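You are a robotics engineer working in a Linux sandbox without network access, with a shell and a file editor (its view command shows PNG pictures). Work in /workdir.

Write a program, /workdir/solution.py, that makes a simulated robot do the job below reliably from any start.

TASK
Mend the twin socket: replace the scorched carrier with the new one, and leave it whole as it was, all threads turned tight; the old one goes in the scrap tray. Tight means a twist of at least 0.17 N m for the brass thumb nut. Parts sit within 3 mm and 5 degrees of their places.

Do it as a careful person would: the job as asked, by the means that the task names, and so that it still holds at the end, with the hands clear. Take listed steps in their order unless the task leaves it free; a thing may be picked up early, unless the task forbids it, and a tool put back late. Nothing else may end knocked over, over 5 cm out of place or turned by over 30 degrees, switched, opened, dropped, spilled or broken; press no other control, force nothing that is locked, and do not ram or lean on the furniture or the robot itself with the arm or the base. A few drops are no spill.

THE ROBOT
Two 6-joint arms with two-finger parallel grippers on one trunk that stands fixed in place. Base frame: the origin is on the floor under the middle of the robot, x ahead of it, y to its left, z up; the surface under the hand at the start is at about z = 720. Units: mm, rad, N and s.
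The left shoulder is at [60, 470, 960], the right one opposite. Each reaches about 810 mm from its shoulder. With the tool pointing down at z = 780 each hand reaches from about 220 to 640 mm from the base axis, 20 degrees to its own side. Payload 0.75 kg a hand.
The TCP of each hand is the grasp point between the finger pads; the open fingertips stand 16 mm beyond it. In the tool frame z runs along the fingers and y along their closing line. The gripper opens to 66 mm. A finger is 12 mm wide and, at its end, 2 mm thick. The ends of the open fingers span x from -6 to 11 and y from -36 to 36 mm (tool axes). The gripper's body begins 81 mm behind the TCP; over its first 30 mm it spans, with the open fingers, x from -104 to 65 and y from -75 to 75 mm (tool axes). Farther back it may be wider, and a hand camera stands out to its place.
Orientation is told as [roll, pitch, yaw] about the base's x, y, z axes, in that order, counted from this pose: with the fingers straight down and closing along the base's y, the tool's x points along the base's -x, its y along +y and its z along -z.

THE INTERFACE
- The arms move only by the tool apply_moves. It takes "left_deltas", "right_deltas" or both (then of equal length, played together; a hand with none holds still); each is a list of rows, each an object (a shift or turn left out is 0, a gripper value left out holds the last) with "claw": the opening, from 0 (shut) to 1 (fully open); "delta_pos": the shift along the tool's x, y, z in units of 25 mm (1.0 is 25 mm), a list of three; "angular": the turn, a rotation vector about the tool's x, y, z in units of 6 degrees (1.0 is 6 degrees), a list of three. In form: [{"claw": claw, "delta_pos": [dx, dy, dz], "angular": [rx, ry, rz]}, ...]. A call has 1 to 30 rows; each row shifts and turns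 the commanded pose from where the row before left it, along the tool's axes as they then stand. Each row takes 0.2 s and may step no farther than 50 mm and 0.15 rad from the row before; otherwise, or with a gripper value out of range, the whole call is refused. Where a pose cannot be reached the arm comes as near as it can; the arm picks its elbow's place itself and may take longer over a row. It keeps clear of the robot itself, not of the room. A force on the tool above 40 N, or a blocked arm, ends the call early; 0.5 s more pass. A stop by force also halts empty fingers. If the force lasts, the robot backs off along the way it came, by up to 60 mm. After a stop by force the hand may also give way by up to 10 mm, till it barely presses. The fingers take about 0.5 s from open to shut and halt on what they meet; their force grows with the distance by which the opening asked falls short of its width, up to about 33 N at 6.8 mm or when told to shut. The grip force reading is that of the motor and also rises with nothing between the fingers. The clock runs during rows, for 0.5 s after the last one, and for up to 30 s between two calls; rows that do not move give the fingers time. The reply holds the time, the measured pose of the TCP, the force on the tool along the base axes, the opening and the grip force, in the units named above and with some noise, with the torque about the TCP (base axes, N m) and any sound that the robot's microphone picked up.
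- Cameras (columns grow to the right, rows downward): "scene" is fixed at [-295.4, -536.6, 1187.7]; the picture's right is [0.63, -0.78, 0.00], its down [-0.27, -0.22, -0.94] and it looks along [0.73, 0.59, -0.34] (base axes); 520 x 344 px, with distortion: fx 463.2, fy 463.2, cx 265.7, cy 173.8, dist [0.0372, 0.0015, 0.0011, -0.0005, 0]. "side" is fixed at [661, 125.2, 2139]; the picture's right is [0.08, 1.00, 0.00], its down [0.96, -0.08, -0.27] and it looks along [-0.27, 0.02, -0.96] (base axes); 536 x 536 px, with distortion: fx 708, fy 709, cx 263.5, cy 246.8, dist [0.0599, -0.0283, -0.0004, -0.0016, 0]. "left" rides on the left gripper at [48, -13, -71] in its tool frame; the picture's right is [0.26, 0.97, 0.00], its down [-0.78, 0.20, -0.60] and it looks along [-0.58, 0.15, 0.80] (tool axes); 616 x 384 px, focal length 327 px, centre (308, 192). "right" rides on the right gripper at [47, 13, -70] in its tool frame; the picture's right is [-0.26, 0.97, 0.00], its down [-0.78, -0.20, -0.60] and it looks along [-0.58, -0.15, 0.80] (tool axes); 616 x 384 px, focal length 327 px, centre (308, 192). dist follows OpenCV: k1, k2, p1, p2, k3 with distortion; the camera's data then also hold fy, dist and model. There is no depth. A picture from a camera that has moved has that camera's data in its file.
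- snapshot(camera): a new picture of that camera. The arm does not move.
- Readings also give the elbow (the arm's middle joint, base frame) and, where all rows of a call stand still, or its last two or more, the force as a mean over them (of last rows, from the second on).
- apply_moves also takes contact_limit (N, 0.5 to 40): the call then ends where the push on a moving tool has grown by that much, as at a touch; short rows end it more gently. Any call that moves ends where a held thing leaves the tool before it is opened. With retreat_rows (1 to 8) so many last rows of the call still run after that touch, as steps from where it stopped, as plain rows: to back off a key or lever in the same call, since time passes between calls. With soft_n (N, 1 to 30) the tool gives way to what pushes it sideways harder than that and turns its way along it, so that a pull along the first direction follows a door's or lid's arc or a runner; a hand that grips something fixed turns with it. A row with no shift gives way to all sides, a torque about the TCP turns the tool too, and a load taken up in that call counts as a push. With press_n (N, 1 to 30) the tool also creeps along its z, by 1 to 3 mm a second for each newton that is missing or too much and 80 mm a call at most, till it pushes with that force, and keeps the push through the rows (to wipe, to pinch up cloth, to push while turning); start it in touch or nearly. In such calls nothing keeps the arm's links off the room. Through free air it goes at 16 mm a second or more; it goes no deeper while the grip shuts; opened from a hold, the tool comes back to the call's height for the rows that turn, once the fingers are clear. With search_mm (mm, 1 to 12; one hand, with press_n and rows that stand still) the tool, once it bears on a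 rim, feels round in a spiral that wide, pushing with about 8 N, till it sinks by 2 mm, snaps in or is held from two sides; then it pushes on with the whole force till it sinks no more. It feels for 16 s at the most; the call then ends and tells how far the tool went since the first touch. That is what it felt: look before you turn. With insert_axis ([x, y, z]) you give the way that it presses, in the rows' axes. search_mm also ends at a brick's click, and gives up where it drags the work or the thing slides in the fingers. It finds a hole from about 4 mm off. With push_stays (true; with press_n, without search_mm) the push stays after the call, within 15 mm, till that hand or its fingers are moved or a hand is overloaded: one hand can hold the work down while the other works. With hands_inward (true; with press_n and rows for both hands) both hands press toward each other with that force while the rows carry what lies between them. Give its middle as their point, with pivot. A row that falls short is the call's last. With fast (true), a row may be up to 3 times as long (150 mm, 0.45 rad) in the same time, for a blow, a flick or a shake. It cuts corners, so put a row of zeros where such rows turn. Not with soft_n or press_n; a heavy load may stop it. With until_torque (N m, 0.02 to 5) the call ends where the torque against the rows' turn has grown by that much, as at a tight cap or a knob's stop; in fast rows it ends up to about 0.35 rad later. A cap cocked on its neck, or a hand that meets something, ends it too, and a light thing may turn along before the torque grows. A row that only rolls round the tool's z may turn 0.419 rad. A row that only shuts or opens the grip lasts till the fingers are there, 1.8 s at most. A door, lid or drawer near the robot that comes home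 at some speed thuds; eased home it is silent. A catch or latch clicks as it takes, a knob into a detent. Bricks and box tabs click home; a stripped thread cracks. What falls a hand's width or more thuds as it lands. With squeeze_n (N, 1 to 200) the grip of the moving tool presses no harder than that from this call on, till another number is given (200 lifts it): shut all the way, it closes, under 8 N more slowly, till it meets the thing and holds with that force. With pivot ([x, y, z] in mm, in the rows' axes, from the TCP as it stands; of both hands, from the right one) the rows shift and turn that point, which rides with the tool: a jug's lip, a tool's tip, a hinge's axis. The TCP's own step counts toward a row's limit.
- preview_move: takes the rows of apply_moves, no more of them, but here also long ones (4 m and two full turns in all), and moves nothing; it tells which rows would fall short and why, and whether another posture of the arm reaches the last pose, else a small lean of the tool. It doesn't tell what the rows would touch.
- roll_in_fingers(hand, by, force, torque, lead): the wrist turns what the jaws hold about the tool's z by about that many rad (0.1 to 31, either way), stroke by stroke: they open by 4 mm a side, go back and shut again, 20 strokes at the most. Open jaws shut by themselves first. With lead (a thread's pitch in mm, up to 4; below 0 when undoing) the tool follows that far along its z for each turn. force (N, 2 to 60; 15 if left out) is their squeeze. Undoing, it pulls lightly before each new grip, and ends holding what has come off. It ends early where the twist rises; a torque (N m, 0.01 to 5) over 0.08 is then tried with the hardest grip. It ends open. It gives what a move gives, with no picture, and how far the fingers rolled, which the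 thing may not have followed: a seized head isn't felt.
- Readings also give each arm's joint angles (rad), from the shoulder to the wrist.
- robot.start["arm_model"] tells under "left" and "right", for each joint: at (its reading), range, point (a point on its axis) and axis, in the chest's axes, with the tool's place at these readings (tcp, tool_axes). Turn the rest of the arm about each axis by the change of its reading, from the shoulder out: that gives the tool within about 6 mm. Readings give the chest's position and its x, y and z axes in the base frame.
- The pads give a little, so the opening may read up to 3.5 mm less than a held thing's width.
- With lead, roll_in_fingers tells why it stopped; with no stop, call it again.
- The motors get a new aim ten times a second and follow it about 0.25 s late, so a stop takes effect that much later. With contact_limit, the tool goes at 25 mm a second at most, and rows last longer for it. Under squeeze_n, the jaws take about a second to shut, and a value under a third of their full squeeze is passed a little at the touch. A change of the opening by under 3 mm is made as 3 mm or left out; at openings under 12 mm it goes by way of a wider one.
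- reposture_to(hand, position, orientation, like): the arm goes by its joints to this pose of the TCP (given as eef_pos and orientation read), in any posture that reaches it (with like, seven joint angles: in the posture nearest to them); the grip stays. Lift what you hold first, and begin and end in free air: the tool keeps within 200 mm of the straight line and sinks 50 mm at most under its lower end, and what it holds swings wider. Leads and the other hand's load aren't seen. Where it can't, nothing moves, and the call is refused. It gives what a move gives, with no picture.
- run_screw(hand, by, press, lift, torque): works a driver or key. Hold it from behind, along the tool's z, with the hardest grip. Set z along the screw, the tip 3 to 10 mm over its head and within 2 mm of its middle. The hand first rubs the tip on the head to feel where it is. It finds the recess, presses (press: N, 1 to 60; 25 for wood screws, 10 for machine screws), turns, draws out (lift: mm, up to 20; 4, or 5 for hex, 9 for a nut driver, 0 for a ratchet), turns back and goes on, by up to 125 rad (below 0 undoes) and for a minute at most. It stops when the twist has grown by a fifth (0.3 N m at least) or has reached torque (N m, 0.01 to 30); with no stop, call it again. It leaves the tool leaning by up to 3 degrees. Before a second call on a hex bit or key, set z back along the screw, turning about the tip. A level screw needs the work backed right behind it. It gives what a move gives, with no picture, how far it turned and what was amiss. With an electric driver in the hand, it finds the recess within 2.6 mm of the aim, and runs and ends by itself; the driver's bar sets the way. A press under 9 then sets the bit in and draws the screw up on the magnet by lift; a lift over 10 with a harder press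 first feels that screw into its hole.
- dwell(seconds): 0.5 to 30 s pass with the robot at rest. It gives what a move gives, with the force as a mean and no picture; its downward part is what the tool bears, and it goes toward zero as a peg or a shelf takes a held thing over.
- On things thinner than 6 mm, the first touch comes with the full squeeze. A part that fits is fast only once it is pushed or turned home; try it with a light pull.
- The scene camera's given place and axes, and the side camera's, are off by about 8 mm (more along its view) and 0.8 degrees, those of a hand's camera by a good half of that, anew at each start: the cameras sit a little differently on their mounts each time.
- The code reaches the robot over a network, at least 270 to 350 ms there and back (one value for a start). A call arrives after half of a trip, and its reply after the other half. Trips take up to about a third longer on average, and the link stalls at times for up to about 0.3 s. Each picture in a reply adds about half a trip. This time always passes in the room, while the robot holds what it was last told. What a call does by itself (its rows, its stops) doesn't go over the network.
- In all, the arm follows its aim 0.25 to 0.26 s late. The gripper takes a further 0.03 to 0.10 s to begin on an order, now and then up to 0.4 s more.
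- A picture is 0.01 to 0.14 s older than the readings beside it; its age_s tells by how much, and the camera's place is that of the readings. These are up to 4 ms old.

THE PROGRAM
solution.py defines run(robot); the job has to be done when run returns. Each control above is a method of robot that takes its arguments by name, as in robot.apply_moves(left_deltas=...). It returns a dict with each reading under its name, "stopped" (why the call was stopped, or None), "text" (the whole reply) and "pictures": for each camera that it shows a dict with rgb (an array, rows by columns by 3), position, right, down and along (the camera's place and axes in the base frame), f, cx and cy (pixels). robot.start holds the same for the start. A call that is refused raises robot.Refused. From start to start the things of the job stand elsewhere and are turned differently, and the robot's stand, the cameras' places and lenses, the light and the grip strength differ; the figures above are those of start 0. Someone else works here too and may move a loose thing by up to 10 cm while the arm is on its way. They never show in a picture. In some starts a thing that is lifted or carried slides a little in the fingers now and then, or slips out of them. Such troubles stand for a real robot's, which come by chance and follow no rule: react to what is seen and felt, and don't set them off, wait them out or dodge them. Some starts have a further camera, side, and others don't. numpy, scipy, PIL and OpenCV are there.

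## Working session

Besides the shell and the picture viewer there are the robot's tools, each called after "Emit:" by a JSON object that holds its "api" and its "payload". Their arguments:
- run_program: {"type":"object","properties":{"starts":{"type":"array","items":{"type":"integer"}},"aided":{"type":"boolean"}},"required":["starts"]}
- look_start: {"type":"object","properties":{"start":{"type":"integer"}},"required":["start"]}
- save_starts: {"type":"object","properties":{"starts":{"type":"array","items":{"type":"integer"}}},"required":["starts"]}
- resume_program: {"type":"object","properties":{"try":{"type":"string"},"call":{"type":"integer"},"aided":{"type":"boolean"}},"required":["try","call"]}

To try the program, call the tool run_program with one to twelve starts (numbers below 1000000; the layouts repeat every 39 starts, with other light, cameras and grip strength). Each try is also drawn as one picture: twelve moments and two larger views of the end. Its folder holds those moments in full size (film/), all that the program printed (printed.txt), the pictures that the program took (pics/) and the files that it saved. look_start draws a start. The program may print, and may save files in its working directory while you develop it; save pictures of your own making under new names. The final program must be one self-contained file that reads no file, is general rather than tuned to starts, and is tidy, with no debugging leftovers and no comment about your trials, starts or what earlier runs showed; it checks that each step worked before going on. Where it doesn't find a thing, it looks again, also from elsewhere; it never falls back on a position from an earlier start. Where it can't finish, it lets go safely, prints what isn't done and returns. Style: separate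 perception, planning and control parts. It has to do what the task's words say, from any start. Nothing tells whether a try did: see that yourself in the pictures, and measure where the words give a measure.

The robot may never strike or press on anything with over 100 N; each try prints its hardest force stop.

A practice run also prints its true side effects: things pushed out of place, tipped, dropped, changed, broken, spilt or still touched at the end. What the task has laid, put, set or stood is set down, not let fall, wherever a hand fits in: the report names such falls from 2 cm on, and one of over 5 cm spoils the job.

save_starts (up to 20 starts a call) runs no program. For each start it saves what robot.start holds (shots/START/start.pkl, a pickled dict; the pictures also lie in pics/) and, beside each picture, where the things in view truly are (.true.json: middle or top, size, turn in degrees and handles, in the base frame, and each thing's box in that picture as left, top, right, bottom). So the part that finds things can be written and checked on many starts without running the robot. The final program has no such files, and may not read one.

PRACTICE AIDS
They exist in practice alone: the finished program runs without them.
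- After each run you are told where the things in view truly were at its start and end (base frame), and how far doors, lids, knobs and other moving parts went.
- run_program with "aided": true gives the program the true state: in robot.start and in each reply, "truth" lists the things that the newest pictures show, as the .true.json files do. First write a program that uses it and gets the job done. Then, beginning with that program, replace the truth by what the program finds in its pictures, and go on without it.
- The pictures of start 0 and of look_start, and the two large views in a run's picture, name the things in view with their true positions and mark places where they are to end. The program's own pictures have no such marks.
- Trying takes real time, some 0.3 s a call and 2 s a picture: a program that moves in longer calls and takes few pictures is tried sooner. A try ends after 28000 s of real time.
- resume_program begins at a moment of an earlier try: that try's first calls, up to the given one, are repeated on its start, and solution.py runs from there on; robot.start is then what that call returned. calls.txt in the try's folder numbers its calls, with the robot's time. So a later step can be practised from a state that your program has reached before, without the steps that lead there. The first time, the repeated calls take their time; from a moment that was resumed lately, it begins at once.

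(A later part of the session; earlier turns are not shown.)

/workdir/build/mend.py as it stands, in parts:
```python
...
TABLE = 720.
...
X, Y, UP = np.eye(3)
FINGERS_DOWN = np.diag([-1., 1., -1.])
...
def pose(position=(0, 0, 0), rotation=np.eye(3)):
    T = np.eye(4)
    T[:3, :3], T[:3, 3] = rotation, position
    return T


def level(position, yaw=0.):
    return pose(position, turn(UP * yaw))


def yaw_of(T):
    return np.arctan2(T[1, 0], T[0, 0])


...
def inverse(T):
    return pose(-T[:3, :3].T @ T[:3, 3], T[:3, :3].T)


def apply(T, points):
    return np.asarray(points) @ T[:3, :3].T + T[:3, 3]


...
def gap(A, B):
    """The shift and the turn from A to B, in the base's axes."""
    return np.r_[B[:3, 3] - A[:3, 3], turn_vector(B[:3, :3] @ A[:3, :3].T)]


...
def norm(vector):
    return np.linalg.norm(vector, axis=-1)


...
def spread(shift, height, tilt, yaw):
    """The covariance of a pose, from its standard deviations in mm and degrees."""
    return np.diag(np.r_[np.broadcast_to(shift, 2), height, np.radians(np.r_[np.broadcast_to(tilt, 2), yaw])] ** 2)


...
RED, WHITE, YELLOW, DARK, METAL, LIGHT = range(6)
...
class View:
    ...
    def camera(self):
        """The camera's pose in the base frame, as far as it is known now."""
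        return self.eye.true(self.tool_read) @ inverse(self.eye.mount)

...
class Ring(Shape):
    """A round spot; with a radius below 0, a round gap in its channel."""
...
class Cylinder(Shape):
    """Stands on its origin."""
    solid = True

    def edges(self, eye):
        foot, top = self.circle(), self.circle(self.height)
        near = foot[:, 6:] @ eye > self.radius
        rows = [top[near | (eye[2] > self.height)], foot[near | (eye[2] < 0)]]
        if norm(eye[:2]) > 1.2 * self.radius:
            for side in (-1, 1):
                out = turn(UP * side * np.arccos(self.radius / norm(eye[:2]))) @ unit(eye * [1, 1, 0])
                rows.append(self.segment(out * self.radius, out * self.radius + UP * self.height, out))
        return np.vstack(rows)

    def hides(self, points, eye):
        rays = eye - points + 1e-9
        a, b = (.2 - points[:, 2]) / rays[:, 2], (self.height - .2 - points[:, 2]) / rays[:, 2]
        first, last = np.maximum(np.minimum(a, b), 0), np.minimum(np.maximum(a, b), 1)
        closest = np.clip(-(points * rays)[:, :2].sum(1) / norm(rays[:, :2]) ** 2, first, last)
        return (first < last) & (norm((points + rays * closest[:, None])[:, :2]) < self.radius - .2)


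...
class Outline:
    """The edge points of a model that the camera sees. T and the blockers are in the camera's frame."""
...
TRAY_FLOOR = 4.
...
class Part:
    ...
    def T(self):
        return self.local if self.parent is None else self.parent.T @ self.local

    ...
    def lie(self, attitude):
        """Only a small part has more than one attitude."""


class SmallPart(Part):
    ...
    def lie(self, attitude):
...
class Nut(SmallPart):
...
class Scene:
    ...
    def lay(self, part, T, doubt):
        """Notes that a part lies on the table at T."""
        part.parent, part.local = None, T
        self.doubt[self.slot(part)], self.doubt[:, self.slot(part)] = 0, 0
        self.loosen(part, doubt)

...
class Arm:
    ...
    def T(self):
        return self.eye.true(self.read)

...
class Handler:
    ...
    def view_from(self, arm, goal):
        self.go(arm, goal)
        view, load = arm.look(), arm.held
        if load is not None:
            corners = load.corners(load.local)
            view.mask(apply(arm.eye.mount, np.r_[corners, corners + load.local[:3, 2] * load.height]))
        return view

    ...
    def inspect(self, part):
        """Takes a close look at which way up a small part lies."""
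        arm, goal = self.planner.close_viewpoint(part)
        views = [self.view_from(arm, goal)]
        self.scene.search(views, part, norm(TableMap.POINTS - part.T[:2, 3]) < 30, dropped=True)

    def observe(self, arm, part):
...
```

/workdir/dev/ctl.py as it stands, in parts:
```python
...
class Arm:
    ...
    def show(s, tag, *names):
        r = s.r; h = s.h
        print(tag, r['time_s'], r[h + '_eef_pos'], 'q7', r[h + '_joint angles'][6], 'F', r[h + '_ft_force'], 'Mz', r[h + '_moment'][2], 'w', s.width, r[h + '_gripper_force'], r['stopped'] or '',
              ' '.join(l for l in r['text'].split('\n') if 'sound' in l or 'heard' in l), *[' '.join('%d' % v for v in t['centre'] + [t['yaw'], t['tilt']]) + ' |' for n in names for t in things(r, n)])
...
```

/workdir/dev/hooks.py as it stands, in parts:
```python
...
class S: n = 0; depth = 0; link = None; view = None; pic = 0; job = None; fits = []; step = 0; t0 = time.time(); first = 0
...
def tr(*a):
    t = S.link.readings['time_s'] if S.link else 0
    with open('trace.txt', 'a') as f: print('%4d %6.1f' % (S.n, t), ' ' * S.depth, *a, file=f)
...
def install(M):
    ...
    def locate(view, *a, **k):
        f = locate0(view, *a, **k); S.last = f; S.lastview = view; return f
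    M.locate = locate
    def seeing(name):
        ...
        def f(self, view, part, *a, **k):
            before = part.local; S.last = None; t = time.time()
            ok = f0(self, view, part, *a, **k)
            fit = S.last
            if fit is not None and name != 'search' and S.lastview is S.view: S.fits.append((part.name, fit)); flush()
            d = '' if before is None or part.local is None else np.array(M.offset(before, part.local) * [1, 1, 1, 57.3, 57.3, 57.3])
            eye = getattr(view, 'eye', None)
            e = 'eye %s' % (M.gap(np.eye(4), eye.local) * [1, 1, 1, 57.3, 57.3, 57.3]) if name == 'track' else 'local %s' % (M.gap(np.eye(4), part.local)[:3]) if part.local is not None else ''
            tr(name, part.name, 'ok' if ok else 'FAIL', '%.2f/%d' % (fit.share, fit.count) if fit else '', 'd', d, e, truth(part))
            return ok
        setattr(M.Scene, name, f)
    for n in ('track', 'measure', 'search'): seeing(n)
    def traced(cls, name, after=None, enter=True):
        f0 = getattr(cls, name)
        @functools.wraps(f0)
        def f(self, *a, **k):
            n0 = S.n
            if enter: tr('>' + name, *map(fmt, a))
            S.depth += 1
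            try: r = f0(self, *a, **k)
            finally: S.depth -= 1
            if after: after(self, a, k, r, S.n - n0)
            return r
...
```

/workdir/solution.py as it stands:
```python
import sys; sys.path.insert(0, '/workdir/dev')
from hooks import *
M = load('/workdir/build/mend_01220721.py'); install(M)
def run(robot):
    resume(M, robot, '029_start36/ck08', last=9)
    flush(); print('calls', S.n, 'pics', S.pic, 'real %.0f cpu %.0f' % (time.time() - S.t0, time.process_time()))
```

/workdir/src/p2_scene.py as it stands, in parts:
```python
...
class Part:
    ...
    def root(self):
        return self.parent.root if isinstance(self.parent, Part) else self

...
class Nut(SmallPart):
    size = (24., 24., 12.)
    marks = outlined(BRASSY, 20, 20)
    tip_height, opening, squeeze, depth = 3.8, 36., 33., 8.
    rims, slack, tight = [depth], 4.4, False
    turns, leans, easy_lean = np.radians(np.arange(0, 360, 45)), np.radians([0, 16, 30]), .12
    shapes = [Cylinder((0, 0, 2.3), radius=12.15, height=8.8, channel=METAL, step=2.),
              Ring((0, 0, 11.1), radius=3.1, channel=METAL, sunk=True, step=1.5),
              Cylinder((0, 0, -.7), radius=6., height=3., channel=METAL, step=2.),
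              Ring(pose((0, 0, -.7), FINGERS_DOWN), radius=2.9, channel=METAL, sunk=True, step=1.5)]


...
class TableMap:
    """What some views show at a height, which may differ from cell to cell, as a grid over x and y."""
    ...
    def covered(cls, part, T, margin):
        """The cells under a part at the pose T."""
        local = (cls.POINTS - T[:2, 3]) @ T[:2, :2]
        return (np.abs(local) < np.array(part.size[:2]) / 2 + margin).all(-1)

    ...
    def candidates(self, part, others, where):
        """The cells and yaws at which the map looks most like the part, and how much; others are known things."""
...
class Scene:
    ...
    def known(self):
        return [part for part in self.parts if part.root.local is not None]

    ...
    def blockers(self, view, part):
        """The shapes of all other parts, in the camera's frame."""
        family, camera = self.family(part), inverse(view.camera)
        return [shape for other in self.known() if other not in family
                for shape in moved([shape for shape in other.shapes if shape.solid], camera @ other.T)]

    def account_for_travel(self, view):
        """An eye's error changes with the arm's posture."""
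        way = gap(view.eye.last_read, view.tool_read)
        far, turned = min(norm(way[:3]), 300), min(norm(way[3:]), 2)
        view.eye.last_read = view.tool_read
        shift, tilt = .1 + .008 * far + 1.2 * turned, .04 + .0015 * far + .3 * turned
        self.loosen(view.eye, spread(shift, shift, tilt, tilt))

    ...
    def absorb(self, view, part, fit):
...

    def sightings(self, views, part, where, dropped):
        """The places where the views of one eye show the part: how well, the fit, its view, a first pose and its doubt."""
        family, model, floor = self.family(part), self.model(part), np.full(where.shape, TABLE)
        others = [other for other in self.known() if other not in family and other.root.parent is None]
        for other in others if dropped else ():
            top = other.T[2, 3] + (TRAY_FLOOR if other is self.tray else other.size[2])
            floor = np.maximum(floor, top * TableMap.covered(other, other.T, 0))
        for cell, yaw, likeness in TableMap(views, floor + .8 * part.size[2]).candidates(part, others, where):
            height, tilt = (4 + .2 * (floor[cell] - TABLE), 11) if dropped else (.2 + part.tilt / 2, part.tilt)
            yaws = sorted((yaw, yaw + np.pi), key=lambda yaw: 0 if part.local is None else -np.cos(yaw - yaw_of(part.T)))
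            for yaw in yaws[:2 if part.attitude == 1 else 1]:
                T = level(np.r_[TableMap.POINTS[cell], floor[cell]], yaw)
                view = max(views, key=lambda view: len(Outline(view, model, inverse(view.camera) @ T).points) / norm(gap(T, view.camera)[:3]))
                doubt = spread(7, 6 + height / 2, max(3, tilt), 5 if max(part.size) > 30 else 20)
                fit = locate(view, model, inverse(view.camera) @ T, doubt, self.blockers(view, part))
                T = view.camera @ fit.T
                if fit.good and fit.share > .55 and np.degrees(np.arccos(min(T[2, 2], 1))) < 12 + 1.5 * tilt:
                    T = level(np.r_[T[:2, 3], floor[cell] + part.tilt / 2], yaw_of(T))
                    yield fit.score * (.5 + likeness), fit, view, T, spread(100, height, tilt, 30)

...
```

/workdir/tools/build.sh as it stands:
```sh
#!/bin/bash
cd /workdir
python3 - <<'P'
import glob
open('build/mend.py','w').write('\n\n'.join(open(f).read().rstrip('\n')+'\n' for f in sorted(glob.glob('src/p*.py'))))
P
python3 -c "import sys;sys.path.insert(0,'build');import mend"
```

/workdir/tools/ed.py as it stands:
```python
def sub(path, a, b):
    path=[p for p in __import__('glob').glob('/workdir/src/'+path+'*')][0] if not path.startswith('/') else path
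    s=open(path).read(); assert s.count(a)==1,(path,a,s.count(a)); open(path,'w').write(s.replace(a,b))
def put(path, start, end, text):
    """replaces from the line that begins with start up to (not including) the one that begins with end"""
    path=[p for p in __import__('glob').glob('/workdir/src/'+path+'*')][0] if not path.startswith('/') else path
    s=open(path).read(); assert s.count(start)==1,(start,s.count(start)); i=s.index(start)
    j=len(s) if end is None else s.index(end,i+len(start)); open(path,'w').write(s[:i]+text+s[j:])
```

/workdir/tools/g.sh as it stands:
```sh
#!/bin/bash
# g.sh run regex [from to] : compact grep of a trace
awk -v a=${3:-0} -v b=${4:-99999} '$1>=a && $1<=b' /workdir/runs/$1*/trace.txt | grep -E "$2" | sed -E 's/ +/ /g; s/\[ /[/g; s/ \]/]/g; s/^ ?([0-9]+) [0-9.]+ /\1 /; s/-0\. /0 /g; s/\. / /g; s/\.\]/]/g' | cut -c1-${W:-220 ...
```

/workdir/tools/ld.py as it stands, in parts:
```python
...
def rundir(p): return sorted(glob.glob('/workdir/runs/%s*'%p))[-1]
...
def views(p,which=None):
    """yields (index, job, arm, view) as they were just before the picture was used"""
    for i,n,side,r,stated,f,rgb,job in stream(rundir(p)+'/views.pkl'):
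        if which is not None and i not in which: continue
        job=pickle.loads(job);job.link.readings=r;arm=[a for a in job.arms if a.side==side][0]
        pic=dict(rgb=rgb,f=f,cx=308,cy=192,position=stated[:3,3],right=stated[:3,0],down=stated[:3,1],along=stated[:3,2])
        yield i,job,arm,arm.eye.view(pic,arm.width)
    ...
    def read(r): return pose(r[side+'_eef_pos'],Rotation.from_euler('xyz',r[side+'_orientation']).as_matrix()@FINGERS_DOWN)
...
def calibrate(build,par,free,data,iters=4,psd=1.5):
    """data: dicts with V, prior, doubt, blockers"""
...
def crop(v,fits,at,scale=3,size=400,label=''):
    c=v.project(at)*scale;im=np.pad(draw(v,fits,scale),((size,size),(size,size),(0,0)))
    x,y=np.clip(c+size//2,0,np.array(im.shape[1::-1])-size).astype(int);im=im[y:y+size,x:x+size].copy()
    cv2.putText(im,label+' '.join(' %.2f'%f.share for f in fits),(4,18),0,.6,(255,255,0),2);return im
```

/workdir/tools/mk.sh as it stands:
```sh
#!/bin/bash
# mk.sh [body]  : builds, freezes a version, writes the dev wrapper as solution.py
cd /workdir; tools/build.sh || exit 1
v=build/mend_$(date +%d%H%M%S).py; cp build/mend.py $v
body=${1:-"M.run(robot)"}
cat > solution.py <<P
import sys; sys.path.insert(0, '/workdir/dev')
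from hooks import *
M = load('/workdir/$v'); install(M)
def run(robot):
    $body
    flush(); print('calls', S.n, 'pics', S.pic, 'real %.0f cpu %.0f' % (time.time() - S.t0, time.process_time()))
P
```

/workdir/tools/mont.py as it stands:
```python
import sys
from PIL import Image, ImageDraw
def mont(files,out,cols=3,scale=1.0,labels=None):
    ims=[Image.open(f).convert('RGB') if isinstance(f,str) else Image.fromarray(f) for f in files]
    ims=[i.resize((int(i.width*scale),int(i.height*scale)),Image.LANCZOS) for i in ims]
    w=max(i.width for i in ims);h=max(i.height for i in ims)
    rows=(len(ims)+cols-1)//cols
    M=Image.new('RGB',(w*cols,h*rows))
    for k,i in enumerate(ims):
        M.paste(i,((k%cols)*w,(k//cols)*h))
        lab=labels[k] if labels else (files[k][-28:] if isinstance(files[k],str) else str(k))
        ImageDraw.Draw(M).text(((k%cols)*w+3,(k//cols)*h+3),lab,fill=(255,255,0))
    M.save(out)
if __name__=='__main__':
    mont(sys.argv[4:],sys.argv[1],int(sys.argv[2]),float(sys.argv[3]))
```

```bash
cd /workdir; cat > tools/att.py <<'P'
exec(open('tools/ld.py').read())
def scores(job,vs,part,at,r=30):
    sc=job.scene;out=[];fits=[]
    part.parent,part.local=None,level(at)
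    for a in part.attitudes:
        part.lie(a);S=sorted(sc.sightings(vs,part,norm(TableMap.POINTS-at[:2])<r,True),key=lambda s:-s[0])
        out.append('%s:%s'%(a,' '.join('%.0f(%.2f y%.0f)'%(s[0],s[1].share,np.degrees(yaw_of(s[3]))) for s in S[:2])));fits+=[(s[0],s[1],s[2],a) for s in S]
    part.lie(None)
    return '  '.join(out),max(fits,key=lambda f:f[0]) if fits else None
def nearest(job,arm,name):
    ts=[t for t in job.link.readings['truth'] if t['name']==name and t['centre'][2]<740]
    if not ts: return None,None
    t=min(ts,key=lambda t:norm(arm.T[:3,3]-t['centre']));return t,np.array(t['centre'])
P
python3 - <<'P'
exec(open('tools/att.py').read())
ims=[]
for i,j,a,v in views('029_start36',(53,54,55,61,64,65,66)):
    t0=time.time();s,b=scores(j,[v],j.scene.bars[1],np.array([288,260,720.]),60);print(i,s,'%.1fs'%(time.time()-t0))
    ims.append(crop(v,[b[1]] if b else [],apply(inverse(v.camera),[288,260,727]),scale=3,size=300,label='%d %s'%(i,b and b[3])))
for run,idx in(('029_start25',(78,79,80,94,95)),):
  for i,j,a,v in views(run,idx):
    n=j.scene.nuts[0 if i<90 else 1];p=n.T[:3,3]*[1,1,0]+UP*720 if i!=78 else np.array([268,72,720.])
    s,b=scores(j,[v],n,p);print(i,s)
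    ims.append(crop(v,[b[1]] if b else [],apply(inverse(v.camera),p+UP*6),scale=3,size=300,label='%d %s'%(i,b and b[3])))
cv2.imwrite('/tmp/m.png',np.vstack([np.hstack(ims[k:k+4]) for k in range(0,12,4)])[...,::-1])
P
```

```text
53 None:  1:81(0.93 y-115) 81(0.93 y65)  2:53(0.66 y66) 5.1s
54 None:53(0.57 y-24)  1:77(0.94 y-114) 77(0.94 y66)  2:59(0.72 y65) 5.0s
55 None:63(0.61 y-24) 41(0.56 y-25)  1:55(0.88 y67) 55(0.88 y-113)  2:67(0.75 y66) 38(0.75 y67) 5.0s
61 None:  1:82(0.90 y-113) 82(0.90 y67)  2:56(0.67 y68) 4.7s
64 None:  1:  2: 1.0s
65 None:  1:  2: 1.1s
66 None:  1:  2: 1.1s
78 None:66(0.91 y0)  1:  2:67(0.78 y-120)
79 None:  1:  2:
80 None:20(0.66 y3)  1:  2:
94 None:30(0.80 y36)  1:  2:16(0.56 y-149)
95 None:28(0.80 y16)  1:  2:
```

View /tmp/m.png

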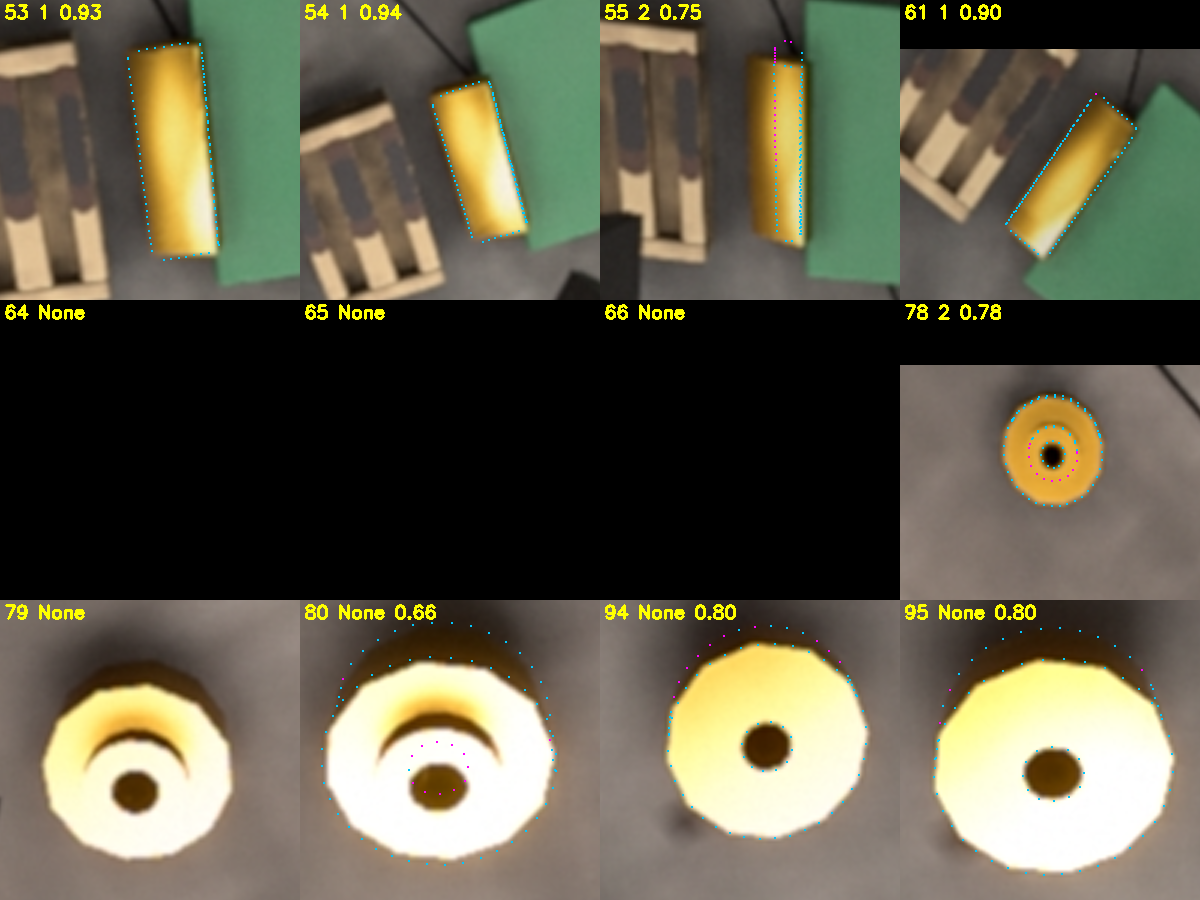

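```bash
cd /workdir; python3 - <<'P'
exec(open('tools/ed.py').read())
put('p2','    def sightings(self',None,'''    def spots(self, views, part, where, dropped):
        """The level poses at which the views of one eye show something like the part: weight, pose and the best view of it."""
        family, model, floor = self.family(part), self.model(part), np.full(where.shape, TABLE)
        others = [other for other in self.known() if other not in family and other.root.parent is None]
        for other in others if dropped else ():
            top = other.T[2, 3] + (TRAY_FLOOR if other is self.tray else other.size[2])
            floor = np.maximum(floor, top * TableMap.covered(other, other.T, 0))
        for cell, yaw, likeness in TableMap(views, floor + .8 * part.size[2]).candidates(part, others, where):
            if part.local is not None and np.cos(yaw - yaw_of(part.T)) < 0:
                yaw += np.pi
            T = level(np.r_[TableMap.POINTS[cell], floor[cell]], yaw)
            yield .5 + likeness, T, max(views, key=lambda view: len(Outline(view, model, inverse(view.camera) @ T).points)
                                        / norm(gap(T, view.camera)[:3]))

    def choose(self, part, spots, dropped):
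        """Lays a part in the attitude and at the one of the spots() where it fits best; tells whether it fits anywhere."""
        found, before = [], part.attitude
        for attitude in part.attitudes:
            part.lie(attitude)
            for weight, spot, view in spots():
                height, tilt = (4 + .2 * abs(spot[2, 3] - TABLE), 11) if dropped else (.2 + part.tilt / 2, part.tilt)
                doubt = spread(7, 6 + height / 2, max(3, tilt), 5 if max(part.size) > 30 else 20)
                fit = locate(view, self.model(part), inverse(view.camera) @ spot, doubt, self.blockers(view, part))
                T = view.camera @ fit.T
                if fit.good and fit.share > .55 and np.degrees(np.arccos(min(T[2, 2], 1))) < 12 + 1.5 * tilt:
                    T = level(np.r_[T[:2, 3], spot[2, 3] + part.tilt / 2], yaw_of(T))
                    found.append((weight * fit.score * fit.share ** 2, attitude, view, fit, T, spread(100, height, tilt, 30)))
        part.lie(before)
        if found:
            _, attitude, view, fit, T, doubt = max(found, key=lambda option: option[0])
            part.lie(attitude)
            self.lay(part, T, doubt)
            self.account_for_travel(view)
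            self.absorb(view, part, fit)
        return bool(found)

    def search(self, views, part, where, dropped=False):
        """Looks for a part in those cells of the table; a dropped one may lie on others. Tells whether it was found."""
        by_eye = [[view for view in views if view.eye is eye] for eye in {view.eye: None for view in views}]
        return self.choose(part, lambda: [spot for own in by_eye for spot in self.spots(own, part, where, dropped)], dropped)

    def identify(self, view, part):
        """Makes out, in a close view, which way up a small part lies."""
        spots = [(1., level(part.T[:3, 3], yaw_of(part.T) + quarter * np.pi / 2), view) for quarter in range(4)]
        return self.choose(part, lambda: spots, dropped=True)
''')
sub('p5','''        views = [self.view_from(arm, goal)]
        self.scene.search(views, part, norm(TableMap.POINTS - part.T[:2, 3]) < 30, dropped=True)
''','''        self.scene.identify(self.view_from(arm, goal), part)
''')
s=open('dev/hooks.py').read()
s=s.replace("for n in ('track', 'measure', 'search'): seeing(n)","for n in ('track', 'measure', 'search', 'identify'): seeing(n)").replace("name != 'search' and","name not in ('search', 'identify') and")
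s=s.replace('''        f = locate0(view, *a, **k); S.last = f;''','''        f = locate0(view, *a, **k); S.all = getattr(S, 'all', [])[-11:] + [f]; S.last = f;''')
s=s.replace('''            d = '' if before is None''','''            if name == 'identify': tr('attitudes', *['%s:%s' % (t, ','.join('%.0f' % max(f.score * f.share ** 2, 0) if f.count else '-' for f in S.all[4 * i:4 * i + 4])) for i, t in enumerate(part.attitudes)])
            d = '' if before is None''')
open('dev/hooks.py','w').write(s)
P
tools/build.sh; cat > tools/att.py <<'P'
exec(open('tools/ld.py').read())
def scores(job,v,part,at,yaw=0):
    sc=job.scene;out=[];fits=[]
    part.parent,part.local=None,level(at,yaw)
    for a in part.attitudes:
        part.lie(a);F=[locate(v,sc.model(part),inverse(v.camera)@level(at,yaw+q*np.pi/2),spread(7,8,11,5 if max(part.size)>30 else 20),sc.blockers(v,part)) for q in range(4)]
        F=sorted([f for f in F if f.count and (v.camera@f.T)[2,2]>.88],key=lambda f:-f.score*f.share**2)
        out.append('%s:%s'%(a,' '.join('%.0f(%.2f)'%(f.score*f.share**2,f.share) for f in F[:2 if a==1 and max(part.size)>30 else 1])));fits+=[(f.score*f.share**2,f,a) for f in F]
    part.lie(None)
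    return '  '.join(out),max(fits,key=lambda f:f[0]) if fits else None
P
python3 - <<'P'
exec(open('tools/att.py').read())
import re
ims=[]
for i,j,a,v in views('029_start36',(53,55)):
    s,b=scores(j,v,j.scene.bars[1],np.array([286,263,722.]),np.radians(66));print(i,s)
    ims.append(crop(v,[b[1]] if b else [],apply(inverse(v.camera),[288,260,727]),scale=3,size=300,label='%d %s'%(i,b and b[2])))
for run in ('25','0','6','7','13','15','33'):
  L=open(rundir('029_start'+run)+'/trace.txt').read().split('\n')
  idx=[int([x for x in L[:k] if ' look ' in x][-1].split()[3]) for k,l in enumerate(L) if 'track thumb nut ok' in l]
  idx=[i for i in idx if run=='25' and 78<i<81]+idx[:1]+idx[-2:-1]
  for i,j,a,v in views('029_start'+run,idx):
    n=min([n for n in j.scene.nuts if n.parent is None],key=lambda n:norm(n.T[:3,3]-a.T[:3,3]));p=n.T[:3,3]
    s,b=scores(j,v,n,p);print(run,i,s)
    ims.append(crop(v,[b[1]] if b else [],apply(inverse(v.camera),p+UP*6),scale=2.5,size=300,label='%d %s'%(i,b and b[2])))
ims=(ims+[ims[0]*0]*20)[:20]
cv2.imwrite('/tmp/m.png',np.vstack([np.hstack(ims[k:k+5]) for k in range(0,20,5)])[...,::-1])
P
```

```text
53 None:10(0.53)  1:57(0.93) 57(0.93)  2:16(0.64)
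55 None:16(0.60)  1:47(0.88) 44(0.80)  2:27(0.75)
25 17 None:24(0.78)  1:4(0.49)  2:6(0.51)
25 79 None:17(0.70)  1:6(0.54)  2:20(0.67)
25 80 None:14(0.67)  1:4(0.48)  2:16(0.64)
25 94 None:25(0.81)  1:3(0.48)  2:8(0.56)
0 17 None:25(0.79)  1:3(0.47)  2:7(0.50)
0 80 None:25(0.82)  1:4(0.50)  2:9(0.59)
6 17 None:28(0.82)  1:4(0.49)  2:6(0.50)
6 81 None:27(0.84)  1:5(0.52)  2:9(0.59)
7 17 None:24(0.78)  1:3(0.47)  2:3(0.46)
7 89 None:24(0.81)  1:4(0.51)  2:10(0.59)
13 17 None:29(0.82)  1:3(0.46)  2:7(0.51)
13 78 None:26(0.84)  1:4(0.50)  2:8(0.56)
15 17 None:30(0.84)  1:4(0.48)  2:7(0.51)
15 75 None:25(0.82)  1:6(0.54)  2:13(0.62)
33 20 None:19(0.73)  1:3(0.46)  2:7(0.54)
33 85 None:20(0.78)  1:4(0.48)  2:10(0.57)
```

View /tmp/m.png

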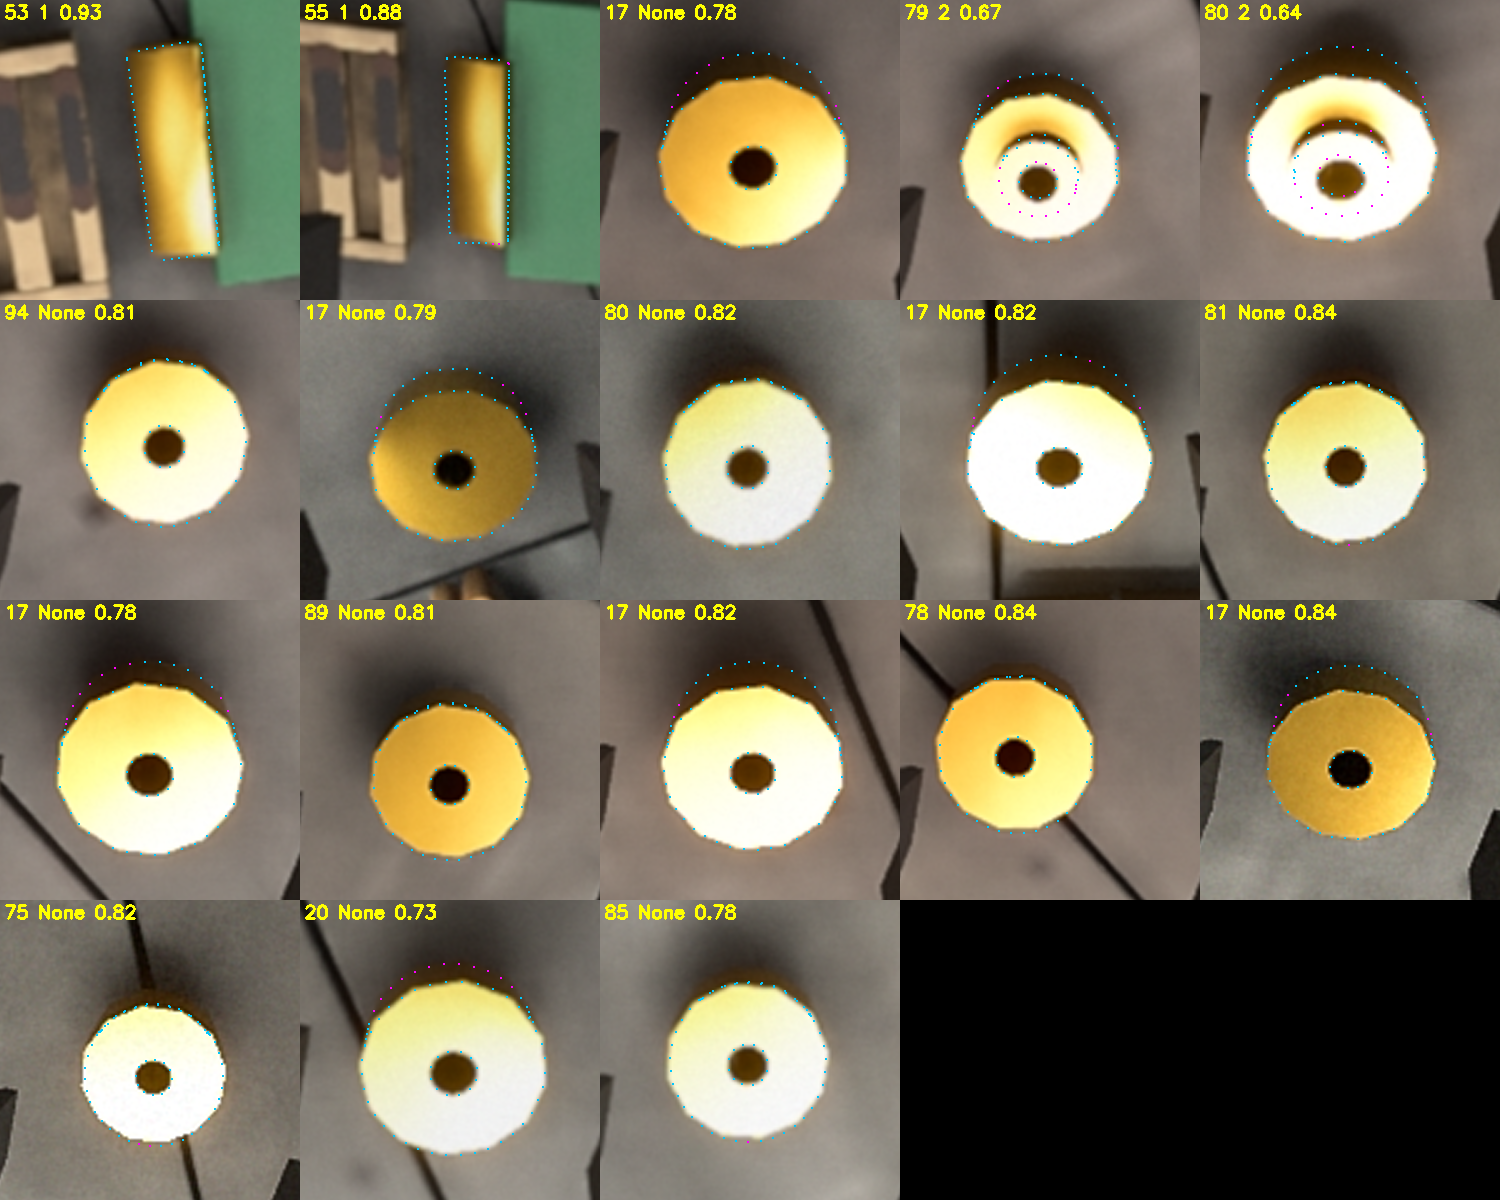

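```bash
cd /workdir; python3 - <<'P'
exec(open('tools/ed.py').read())
sub('p1','''    """Stands on its origin."""
    solid = True
''','''    """Stands on its origin. The far rim of a 'faint' one does not show."""
    solid, faint = True, False
''')
sub('p1','foot[near | (eye[2] < 0)]]','foot[near | (eye[2] < 0 and not self.faint)]]')
sub('p2','radius=6., height=3., channel=METAL, step=2.)','radius=6., height=3., channel=METAL, step=2., faint=True)')
P
tools/build.sh; python3 - <<'P'
exec(open('tools/att.py').read())
data=[]
for i,j,a,v in views('029_start25',(79,80,84,86,88,89,93)):
    n=j.scene.nuts[0]; T=n.T@pose(UP*(11.1 if i>79 else 12),FINGERS_DOWN)
    if n.parent is a: continue
    data.append(dict(V=v,prior=inverse(v.camera)@T,doubt=spread(3,3,1.5,1)))
def build(p): return [Nut.shapes[0],Cylinder((0,0,p['z']),radius=p['r'],height=2.3-p['z'],channel=METAL,step=1.5,faint=True),Ring(pose((0,0,p['z']),FINGERS_DOWN),radius=p['h'],channel=METAL,sunk=True,step=1.5)]
calibrate(build,dict(z=-.7,r=6.,h=2.9),['z','r','h'],data)
P
```

```text
{'z': (-1.7, 0.15), 'r': (6.75, 0.05), 'h': (3.05, 0.06)}
share [np.float64(0.77), np.float64(0.78), np.float64(0.7), np.float64(0.7), np.float64(0.75), np.float64(0.71), np.float64(0.81)]
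```

```bash
cd /workdir; python3 - <<'P'
exec(open('tools/ed.py').read())
sub('p2','Cylinder((0, 0, -.7), radius=6., height=3.,','Cylinder((0, 0, -1.7), radius=6.75, height=4.,')
sub('p2','Ring(pose((0, 0, -.7), FINGERS_DOWN), radius=2.9,','Ring(pose((0, 0, -1.7), FINGERS_DOWN), radius=3.1,')
P
tools/mk.sh "sabotage(M, [('contact bar', 0, 35, 25), ('contact bar', 0, -35, 30)]); resume(M, robot, '029_start15/ck07', last=9)"
```

```text
(no output)
```

Emit:
{"api": "resume_program", "payload": {"try": "029_start15", "call": 314, "aided": true}}

```text
start 15: the program ran to its end; ended at 1279 s after 354 calls; force stops 0; side effects: none; picture: runs/030_start15/film.png
truly, at the start (base frame, mm): socket block middle [414.0, 113.0, 757.0], turned -87.0 degrees; new carrier middle [251.0, 428.0, 734.0], turned 20.0 degrees; socket cover middle [414.0, 113.0, 760.0], turned -87.0 degrees; contact bar middle [404.0, 112.0, 758.0], turned -87.0 degrees; contact bar middle [423.0, 113.0, 758.0], turned -87.0 degrees; brass thumb nut middle [411.0, 173.0, 786.0], turned -87.0 degrees; brass thumb nut middle [417.0, 53.0, 786.0], turned -87.0 degrees; scrap tray top [287.0, -134.0, 724.0], turned -124.0 degrees; scrap tray middle [287.0, -134.0, 734.0], turned -124.0 degrees; clothes peg middle [310.0, 30.0, 725.0], turned -85.0 degrees; spares board middle [295.0, 429.0, 723.0], turned -76.0 degrees; leaflet middle [661.0, 383.0, 853.0], turned -107.0 degrees
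truly, at the end (base frame, mm): socket block middle [414.0, 111.0, 757.0], turned -86.0 degrees; new carrier middle [414.0, 111.0, 748.0], turned 93.0 degrees; socket cover middle [268.0, 237.0, 740.0], turned -87.0 degrees; contact bar middle [405.0, 110.0, 758.0], turned 94.0 degrees; contact bar middle [424.0, 111.0, 758.0], turned -87.0 degrees; brass thumb nut middle [340.0, 274.0, 726.0], turned -94.0 degrees; brass thumb nut middle [290.0, 108.0, 726.0], turned 121.0 degrees; scorched carrier middle [267.0, 24.0, 728.0], turned -87.0 degrees; scrap tray top [287.0, -134.0, 724.0], turned -124.0 degrees; spares board middle [295.0, 429.0, 723.0], turned -76.0 degrees; tape drawer middle [303.0, 331.0, 606.0], slid to 0.0 (shut 0.0, open 260.0); scrap tray middle [287.0, -134.0, 734.0], turned -124.0 degrees; leaflet middle [661.0, 383.0, 853.0], turned -107.0 degrees
truly, parts that move: tape drawer slides from 0 (shut) to 260 (open) mm: 0 at the start, 0 to 0 on the way, 0 at the end
Trying again: the contact bar has slipped out.
Trying again: the contact bar has slipped out.
Trying again: the contact bar has shifted in the fingers.
Trying again: stopped in row 5 (left hand): the held thing left the tool; the commanded pose is now the measured one.
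Trying again: the contact bar has slipped out.
calls 668 pics 95 real 1216 cpu 59
```

```bash
cd /workdir; cat > tools/tu.sh <<'P'
#!/bin/bash
# tu.sh run [from to] : the course of a recovery
W=400 tools/g.sh $1 "${R:-TROUBLE|identify|attitudes|search|>stand_up|>park|>fit|plan grasp|lower|STOP|FAIL|rise 12}" $2 $3 | sed -E 's/ q7 [-0-9.]* F \[[^]]*\] Mz [-0-9.]*//; s/eye \[[^]]*\]//; s/TRUE/T/g; s/contact bar/bar/; s/thumb nut/nut/; s/left \[([-0-9.]* [-0-9.]* [-0-9.]*)[^]]*\]/left \1/; s/(identify|search) ([a-z]* ok) [^ ]* d \[[^]]*\]/\1 \2/' | cut -c1-${W:-140}
P
chmod +x tools/tu.sh; tools/tu.sh 030_start15
```

```text
314 >fit bar new carrier ([0 -9.5 8])
314 >stand_up bar
314 plan grasp (0.03,left,[0 0 28.7]) lean 0
314 plan grasp (0.01,left,[0 0 28.7]) lean 0
327 lower 2 left -0.6 0.5 -0.1 l at [272.3 25 756.5] w 14.7 
344 search bar ok local [380.8 287.9 719.3] A1 T [381, 289, 724] y124 t90 err [-0.1 -1.2 -0.7] -0.2
348 attitudes None:0,14,0,14 1:37,10,37,10 2:18,0,18,0
348 identify bar ok local [379.9 291.4 719.3] A1 T [381, 289, 724] y124 t90 err [-1 2.4 -0.7] 0.6
348 !!! TROUBLE the bar has slipped out
348 >fit bar new carrier ([0 -9.5 8])
348 >stand_up bar
348 plan grasp (31.37,left,[7.1 0 15.5]) lean 40
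348 >park bar [.] 40
348 plan grasp (0.38,left,[0 0 18.7]) lean 0
358 lower 2 left 0.5 0.4 0.3 l at [379.4 291.3 738.5] w 65.9 
360 rise 12 l at [378.3 291.8 749.1] w 57.3 A1 T [380, 289, 735] y124 t90 err [-2.3 2.5 -0.8] 0.0
370 lower 3 left 1.6 -1.4 -0.2 l at [373.5 323.2 738.3] w 57.3 A1 T [375, 320, 724] y154 t90 err [-1.3 2.5 -0.2] 0.0
373 plan grasp (1.37,left,[7.1 0 15.5]) lean 40
387 lower 2 left 1.3 0.6 0 l at [378.7 329.6 735.5] w 65.9 
396 rise 12 l at [378.8 329.3 746.9] w 57.3 A1 T [377, 320, 735] y154 t91 err [-1.5 2.4 0.4] -0.3
397 >park bar () 40
407 lower 3 left 0.4 0.3 1 l at [382.3 318 739.2] w 57.3 A0 T [376, 313, 730] y-60 t179 err [-4 -0.8 1] 0.5
414 attitudes None:16,4,16,3 1:0,3,0,3 2:2,43,0,43
414 identify bar ok local [372.6 316.1 720.2] 
414 plan grasp (6.21,left,[8.2 0 23.2]) lean 48
427 lower 3 left 0.6 -0.2 -0.2 l at [379 318 743.4] w 65.9 
430 rise 12 l at [379.3 318.3 754.9] w 57.3 A2 T [377, 313, 741] y-60 t180 err [-4.2 1.5 0.3] 0.5
431 >park bar [.] 40
441 lower 3 left 0.8 0.1 -1.4 l at [397.3 385.4 733.3] w 57.0 A1 T [400, 366, 726] y178 t93 err [-3.2 6 -3.4] 1.2
444 plan grasp (1.37,left,[7.1 0 15.5]) lean 40
454 lower 2 left 0.9 -0.3 0.4 l at [396.4 364.3 736] w 65.6 
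457 rise 12 l at [395.6 363.7 747.6] w 57.3 A1 T [401, 365, 735] y178 t90 err [-5.2 5.8 0.4] 1.0
458 >park bar () 40
466 lower 2 left 1.1 0.4 5 l at [381.8 320.7 742.9] w 57.0 A0 T [372, 309, 730] y133 t2 err [1 3.5 5] -0.2
473 attitudes None:49,0,49,3 1:0,3,0,13 2:2,39,0,39
473 identify bar ok local [373.9 314.6 722.5] T [372, 309, 730] y133 t0 err [1.1 5.4 2.5] 0.2
473 plan grasp (0.43,left,[1.5 0 28.1]) lean 8
473 plan grasp (0.16,left,[1.5 0 28.1]) lean 8
482 lower 2 left -0.4 0.4 -0.1 l at [371 312.8 750] w 14.4 
485 rise 12 l at [369.8 313.4 760.9] w 7.4 T [372, 312, 741] y132 t8 err [-0.8 3.4 1.7] -0.4
496 search bar ok local [362.1 311.5 719.8] A1 T [361, 311, 724] y136 t90 err [1 0.1 -0.2] -0.4
499 attitudes None:0,12,0,12 1:37,6,35,6 2:16,0,15,0
499 identify bar ok local [361.2 316.7 720.8] A1 T [361, 311, 724] y136 t90 err [0.1 5.7 0.8] 0.5
499 !!! TROUBLE the bar has slipped out
499 >fit bar new carrier ([0 -9.5 8])
499 >stand_up bar
499 plan grasp (62.19,left,[7.1 0 15.5]) lean 40
499 >park bar [.] 40
499 plan grasp (0.37,left,[-3.8 0 17.7]) lean 20
513 lower 2 left -0.1 0.9 0.3 l at [362.5 319.1 739.5] w 65.6 
517 rise 12 l at [361.9 319 750.9] w 57.3 A1 T [360, 313, 735] y136 t90 err [0.4 4.7 1.2] -0.5
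522 !!! TROUBLE the bar has shifted in the fingers
522 >fit bar new carrier ([0 -9.5 8])
522 >stand_up bar
522 >park bar [.] 40
532 lower 3 left 1.6 -0.6 -0.8 l at [410.9 364.8 740.5] w 57.3 A1 T [407, 352, 726] y167 t77 err [2.7 7.3 -2.8] -0.7
535 plan grasp (6.18,left,[8.2 0 18.7]) lean 48
546 lower 2 left 0.5 0 -0.4 l at [407.1 351.6 738.3] w 65.9 
548 rise 12 l at [406.4 351.2 748.9] w 57.3 A1 T [407, 352, 735] y167 t90 err [1.4 7 -0.3] -1.2
549 >park bar () 40
557 lower 2 left 0.5 -0.1 3.4 l at [382.6 321.3 740.6] w 57.3 A0 T [364, 309, 730] y136 t0 err [8.5 2.9 3.5] -0.8
564 attitudes None:52,0,52,0 1:0,7,0,13 2:1,51,0,51
564 identify bar ok local [370.5 312.3 721.5] T [364, 308, 730] y136 t0 err [6.1 3.9 1.5] -0.9
564 plan grasp (0.43,left,[1.5 0 28.1]) lean 8
564 plan grasp (0.16,left,[1.5 0 28.1]) lean 8
574 lower 2 left -0.9 0.2 -0.1 l at [369 309.9 749.1] w 15.0 
578 rise 12 l at [370 309.7 761.1] w 7.0 T [365, 310, 742] y136 t6 err [5.4 2.2 1] -1.1
596 lower 2 left 1.6 -1.2 0 l at [422.5 114.7 775] w 7.0 T [424, 111, 758] y-86 t0 err [-1.9 1.8 0] -1.0
600 >fit bar new carrier ([0 9.5 8])
600 >stand_up bar
600 plan grasp (2.68,left,[-1.5 0 28.1]) lean 8
600 plan grasp (0.41,right,[0 0 28.7]) lean 0
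612 lower 2 left 0.3 -0.9 1.3 l at [254.4 21.2 757.3] w 14.1 
623 STOP stopped in row 5 (left hand): the held thing left the tool; the commanded pose is now the measured one
624 !!! TROUBLE stopped in row 5 (left hand): the held thing left the tool; the commanded pose is now the measured one
627 search bar ok local [252.4 31.7 737.7] T [257, 29, 747] y-89 t0 err [-4.4 2.7 0.7] -1.5
630 attitudes None:48,1,49,0 1:0,6,1,12 2:1,30,1,29
630 identify bar ok local [257.3 27.8 734.2] T [257, 29, 747] y-89 t0 err [0.1 -1.2 -2.8] -2.0
630 !!! TROUBLE the bar has slipped out
630 >fit bar new carrier ([0 9.5 8])
630 >stand_up bar
630 plan grasp (1.91,left,[0 0 28.7]) lean 0
630 plan grasp (0.20,right,[0 0 28.7]) lean 0
642 lower 2 left 0.1 -0.9 0.1 l at [255.3 27.1 764.8] w 14.1 
646 rise 12 l at [255.2 28 775.7] w 7.0 T [258, 29, 758] y-90 t3 err [-2 -0.9 -1.3] -1.0
660 lower 2 left 0.9 -1.2 0.9 l at [402.8 113 776] w 7.0 T [405, 110, 759] y93 t3 err [-2.6 1.8 -0] -0.7
```

```bash
cd /workdir; cat > tools/idv.py <<'P'
exec(open('tools/att.py').read())
ims=[]
for run in sys.argv[1:]:
  L=open(rundir(run)+'/trace.txt').read().split('\n')
  idx=[int([x for x in L[:k] if ' look ' in x][-1].split()[3]) for k,l in enumerate(L) if ' identify ' in l]
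  for i,j,a,v in views(run,idx):
    n=min([n for n in j.scene.bars+j.scene.nuts if n.parent is None],key=lambda n:norm(n.T[:3,3]-a.T[:3,3]));p=n.T[:3,3]
    s,b=scores(j,v,n,p,yaw_of(n.T));print(run,i,s)
    ims.append(crop(v,[b[1]] if b else [],apply(inverse(v.camera),p+UP*6),scale=2.5,size=500,label='%d %s'%(i,b and b[2])))
ims+=[ims[0]*0]*(-len(ims)%3)
cv2.imwrite('/tmp/m.png',np.vstack([np.hstack(ims[k:k+3]) for k in range(0,len(ims),3)])[...,::-1])
P
python3 tools/idv.py 030_start15
```

```text
030_start15 45 None:25(0.82)  1:3(0.48)  2:11(0.64)
030_start15 54 None:16(0.64)  1:3(0.44) 3(0.43)  2:43(0.86)
030_start15 63 None:49(0.82)  1:13(0.61) 3(0.47)  2:39(0.83)
030_start15 68 None:26(0.83)  1:2(0.42)  2:11(0.64)
030_start15 78 None:52(0.83)  1:13(0.62) 7(0.53)  2:51(0.90)
030_start15 89 None:49(0.88)  1:14(0.72) 8(0.55)  2:29(0.85)
```

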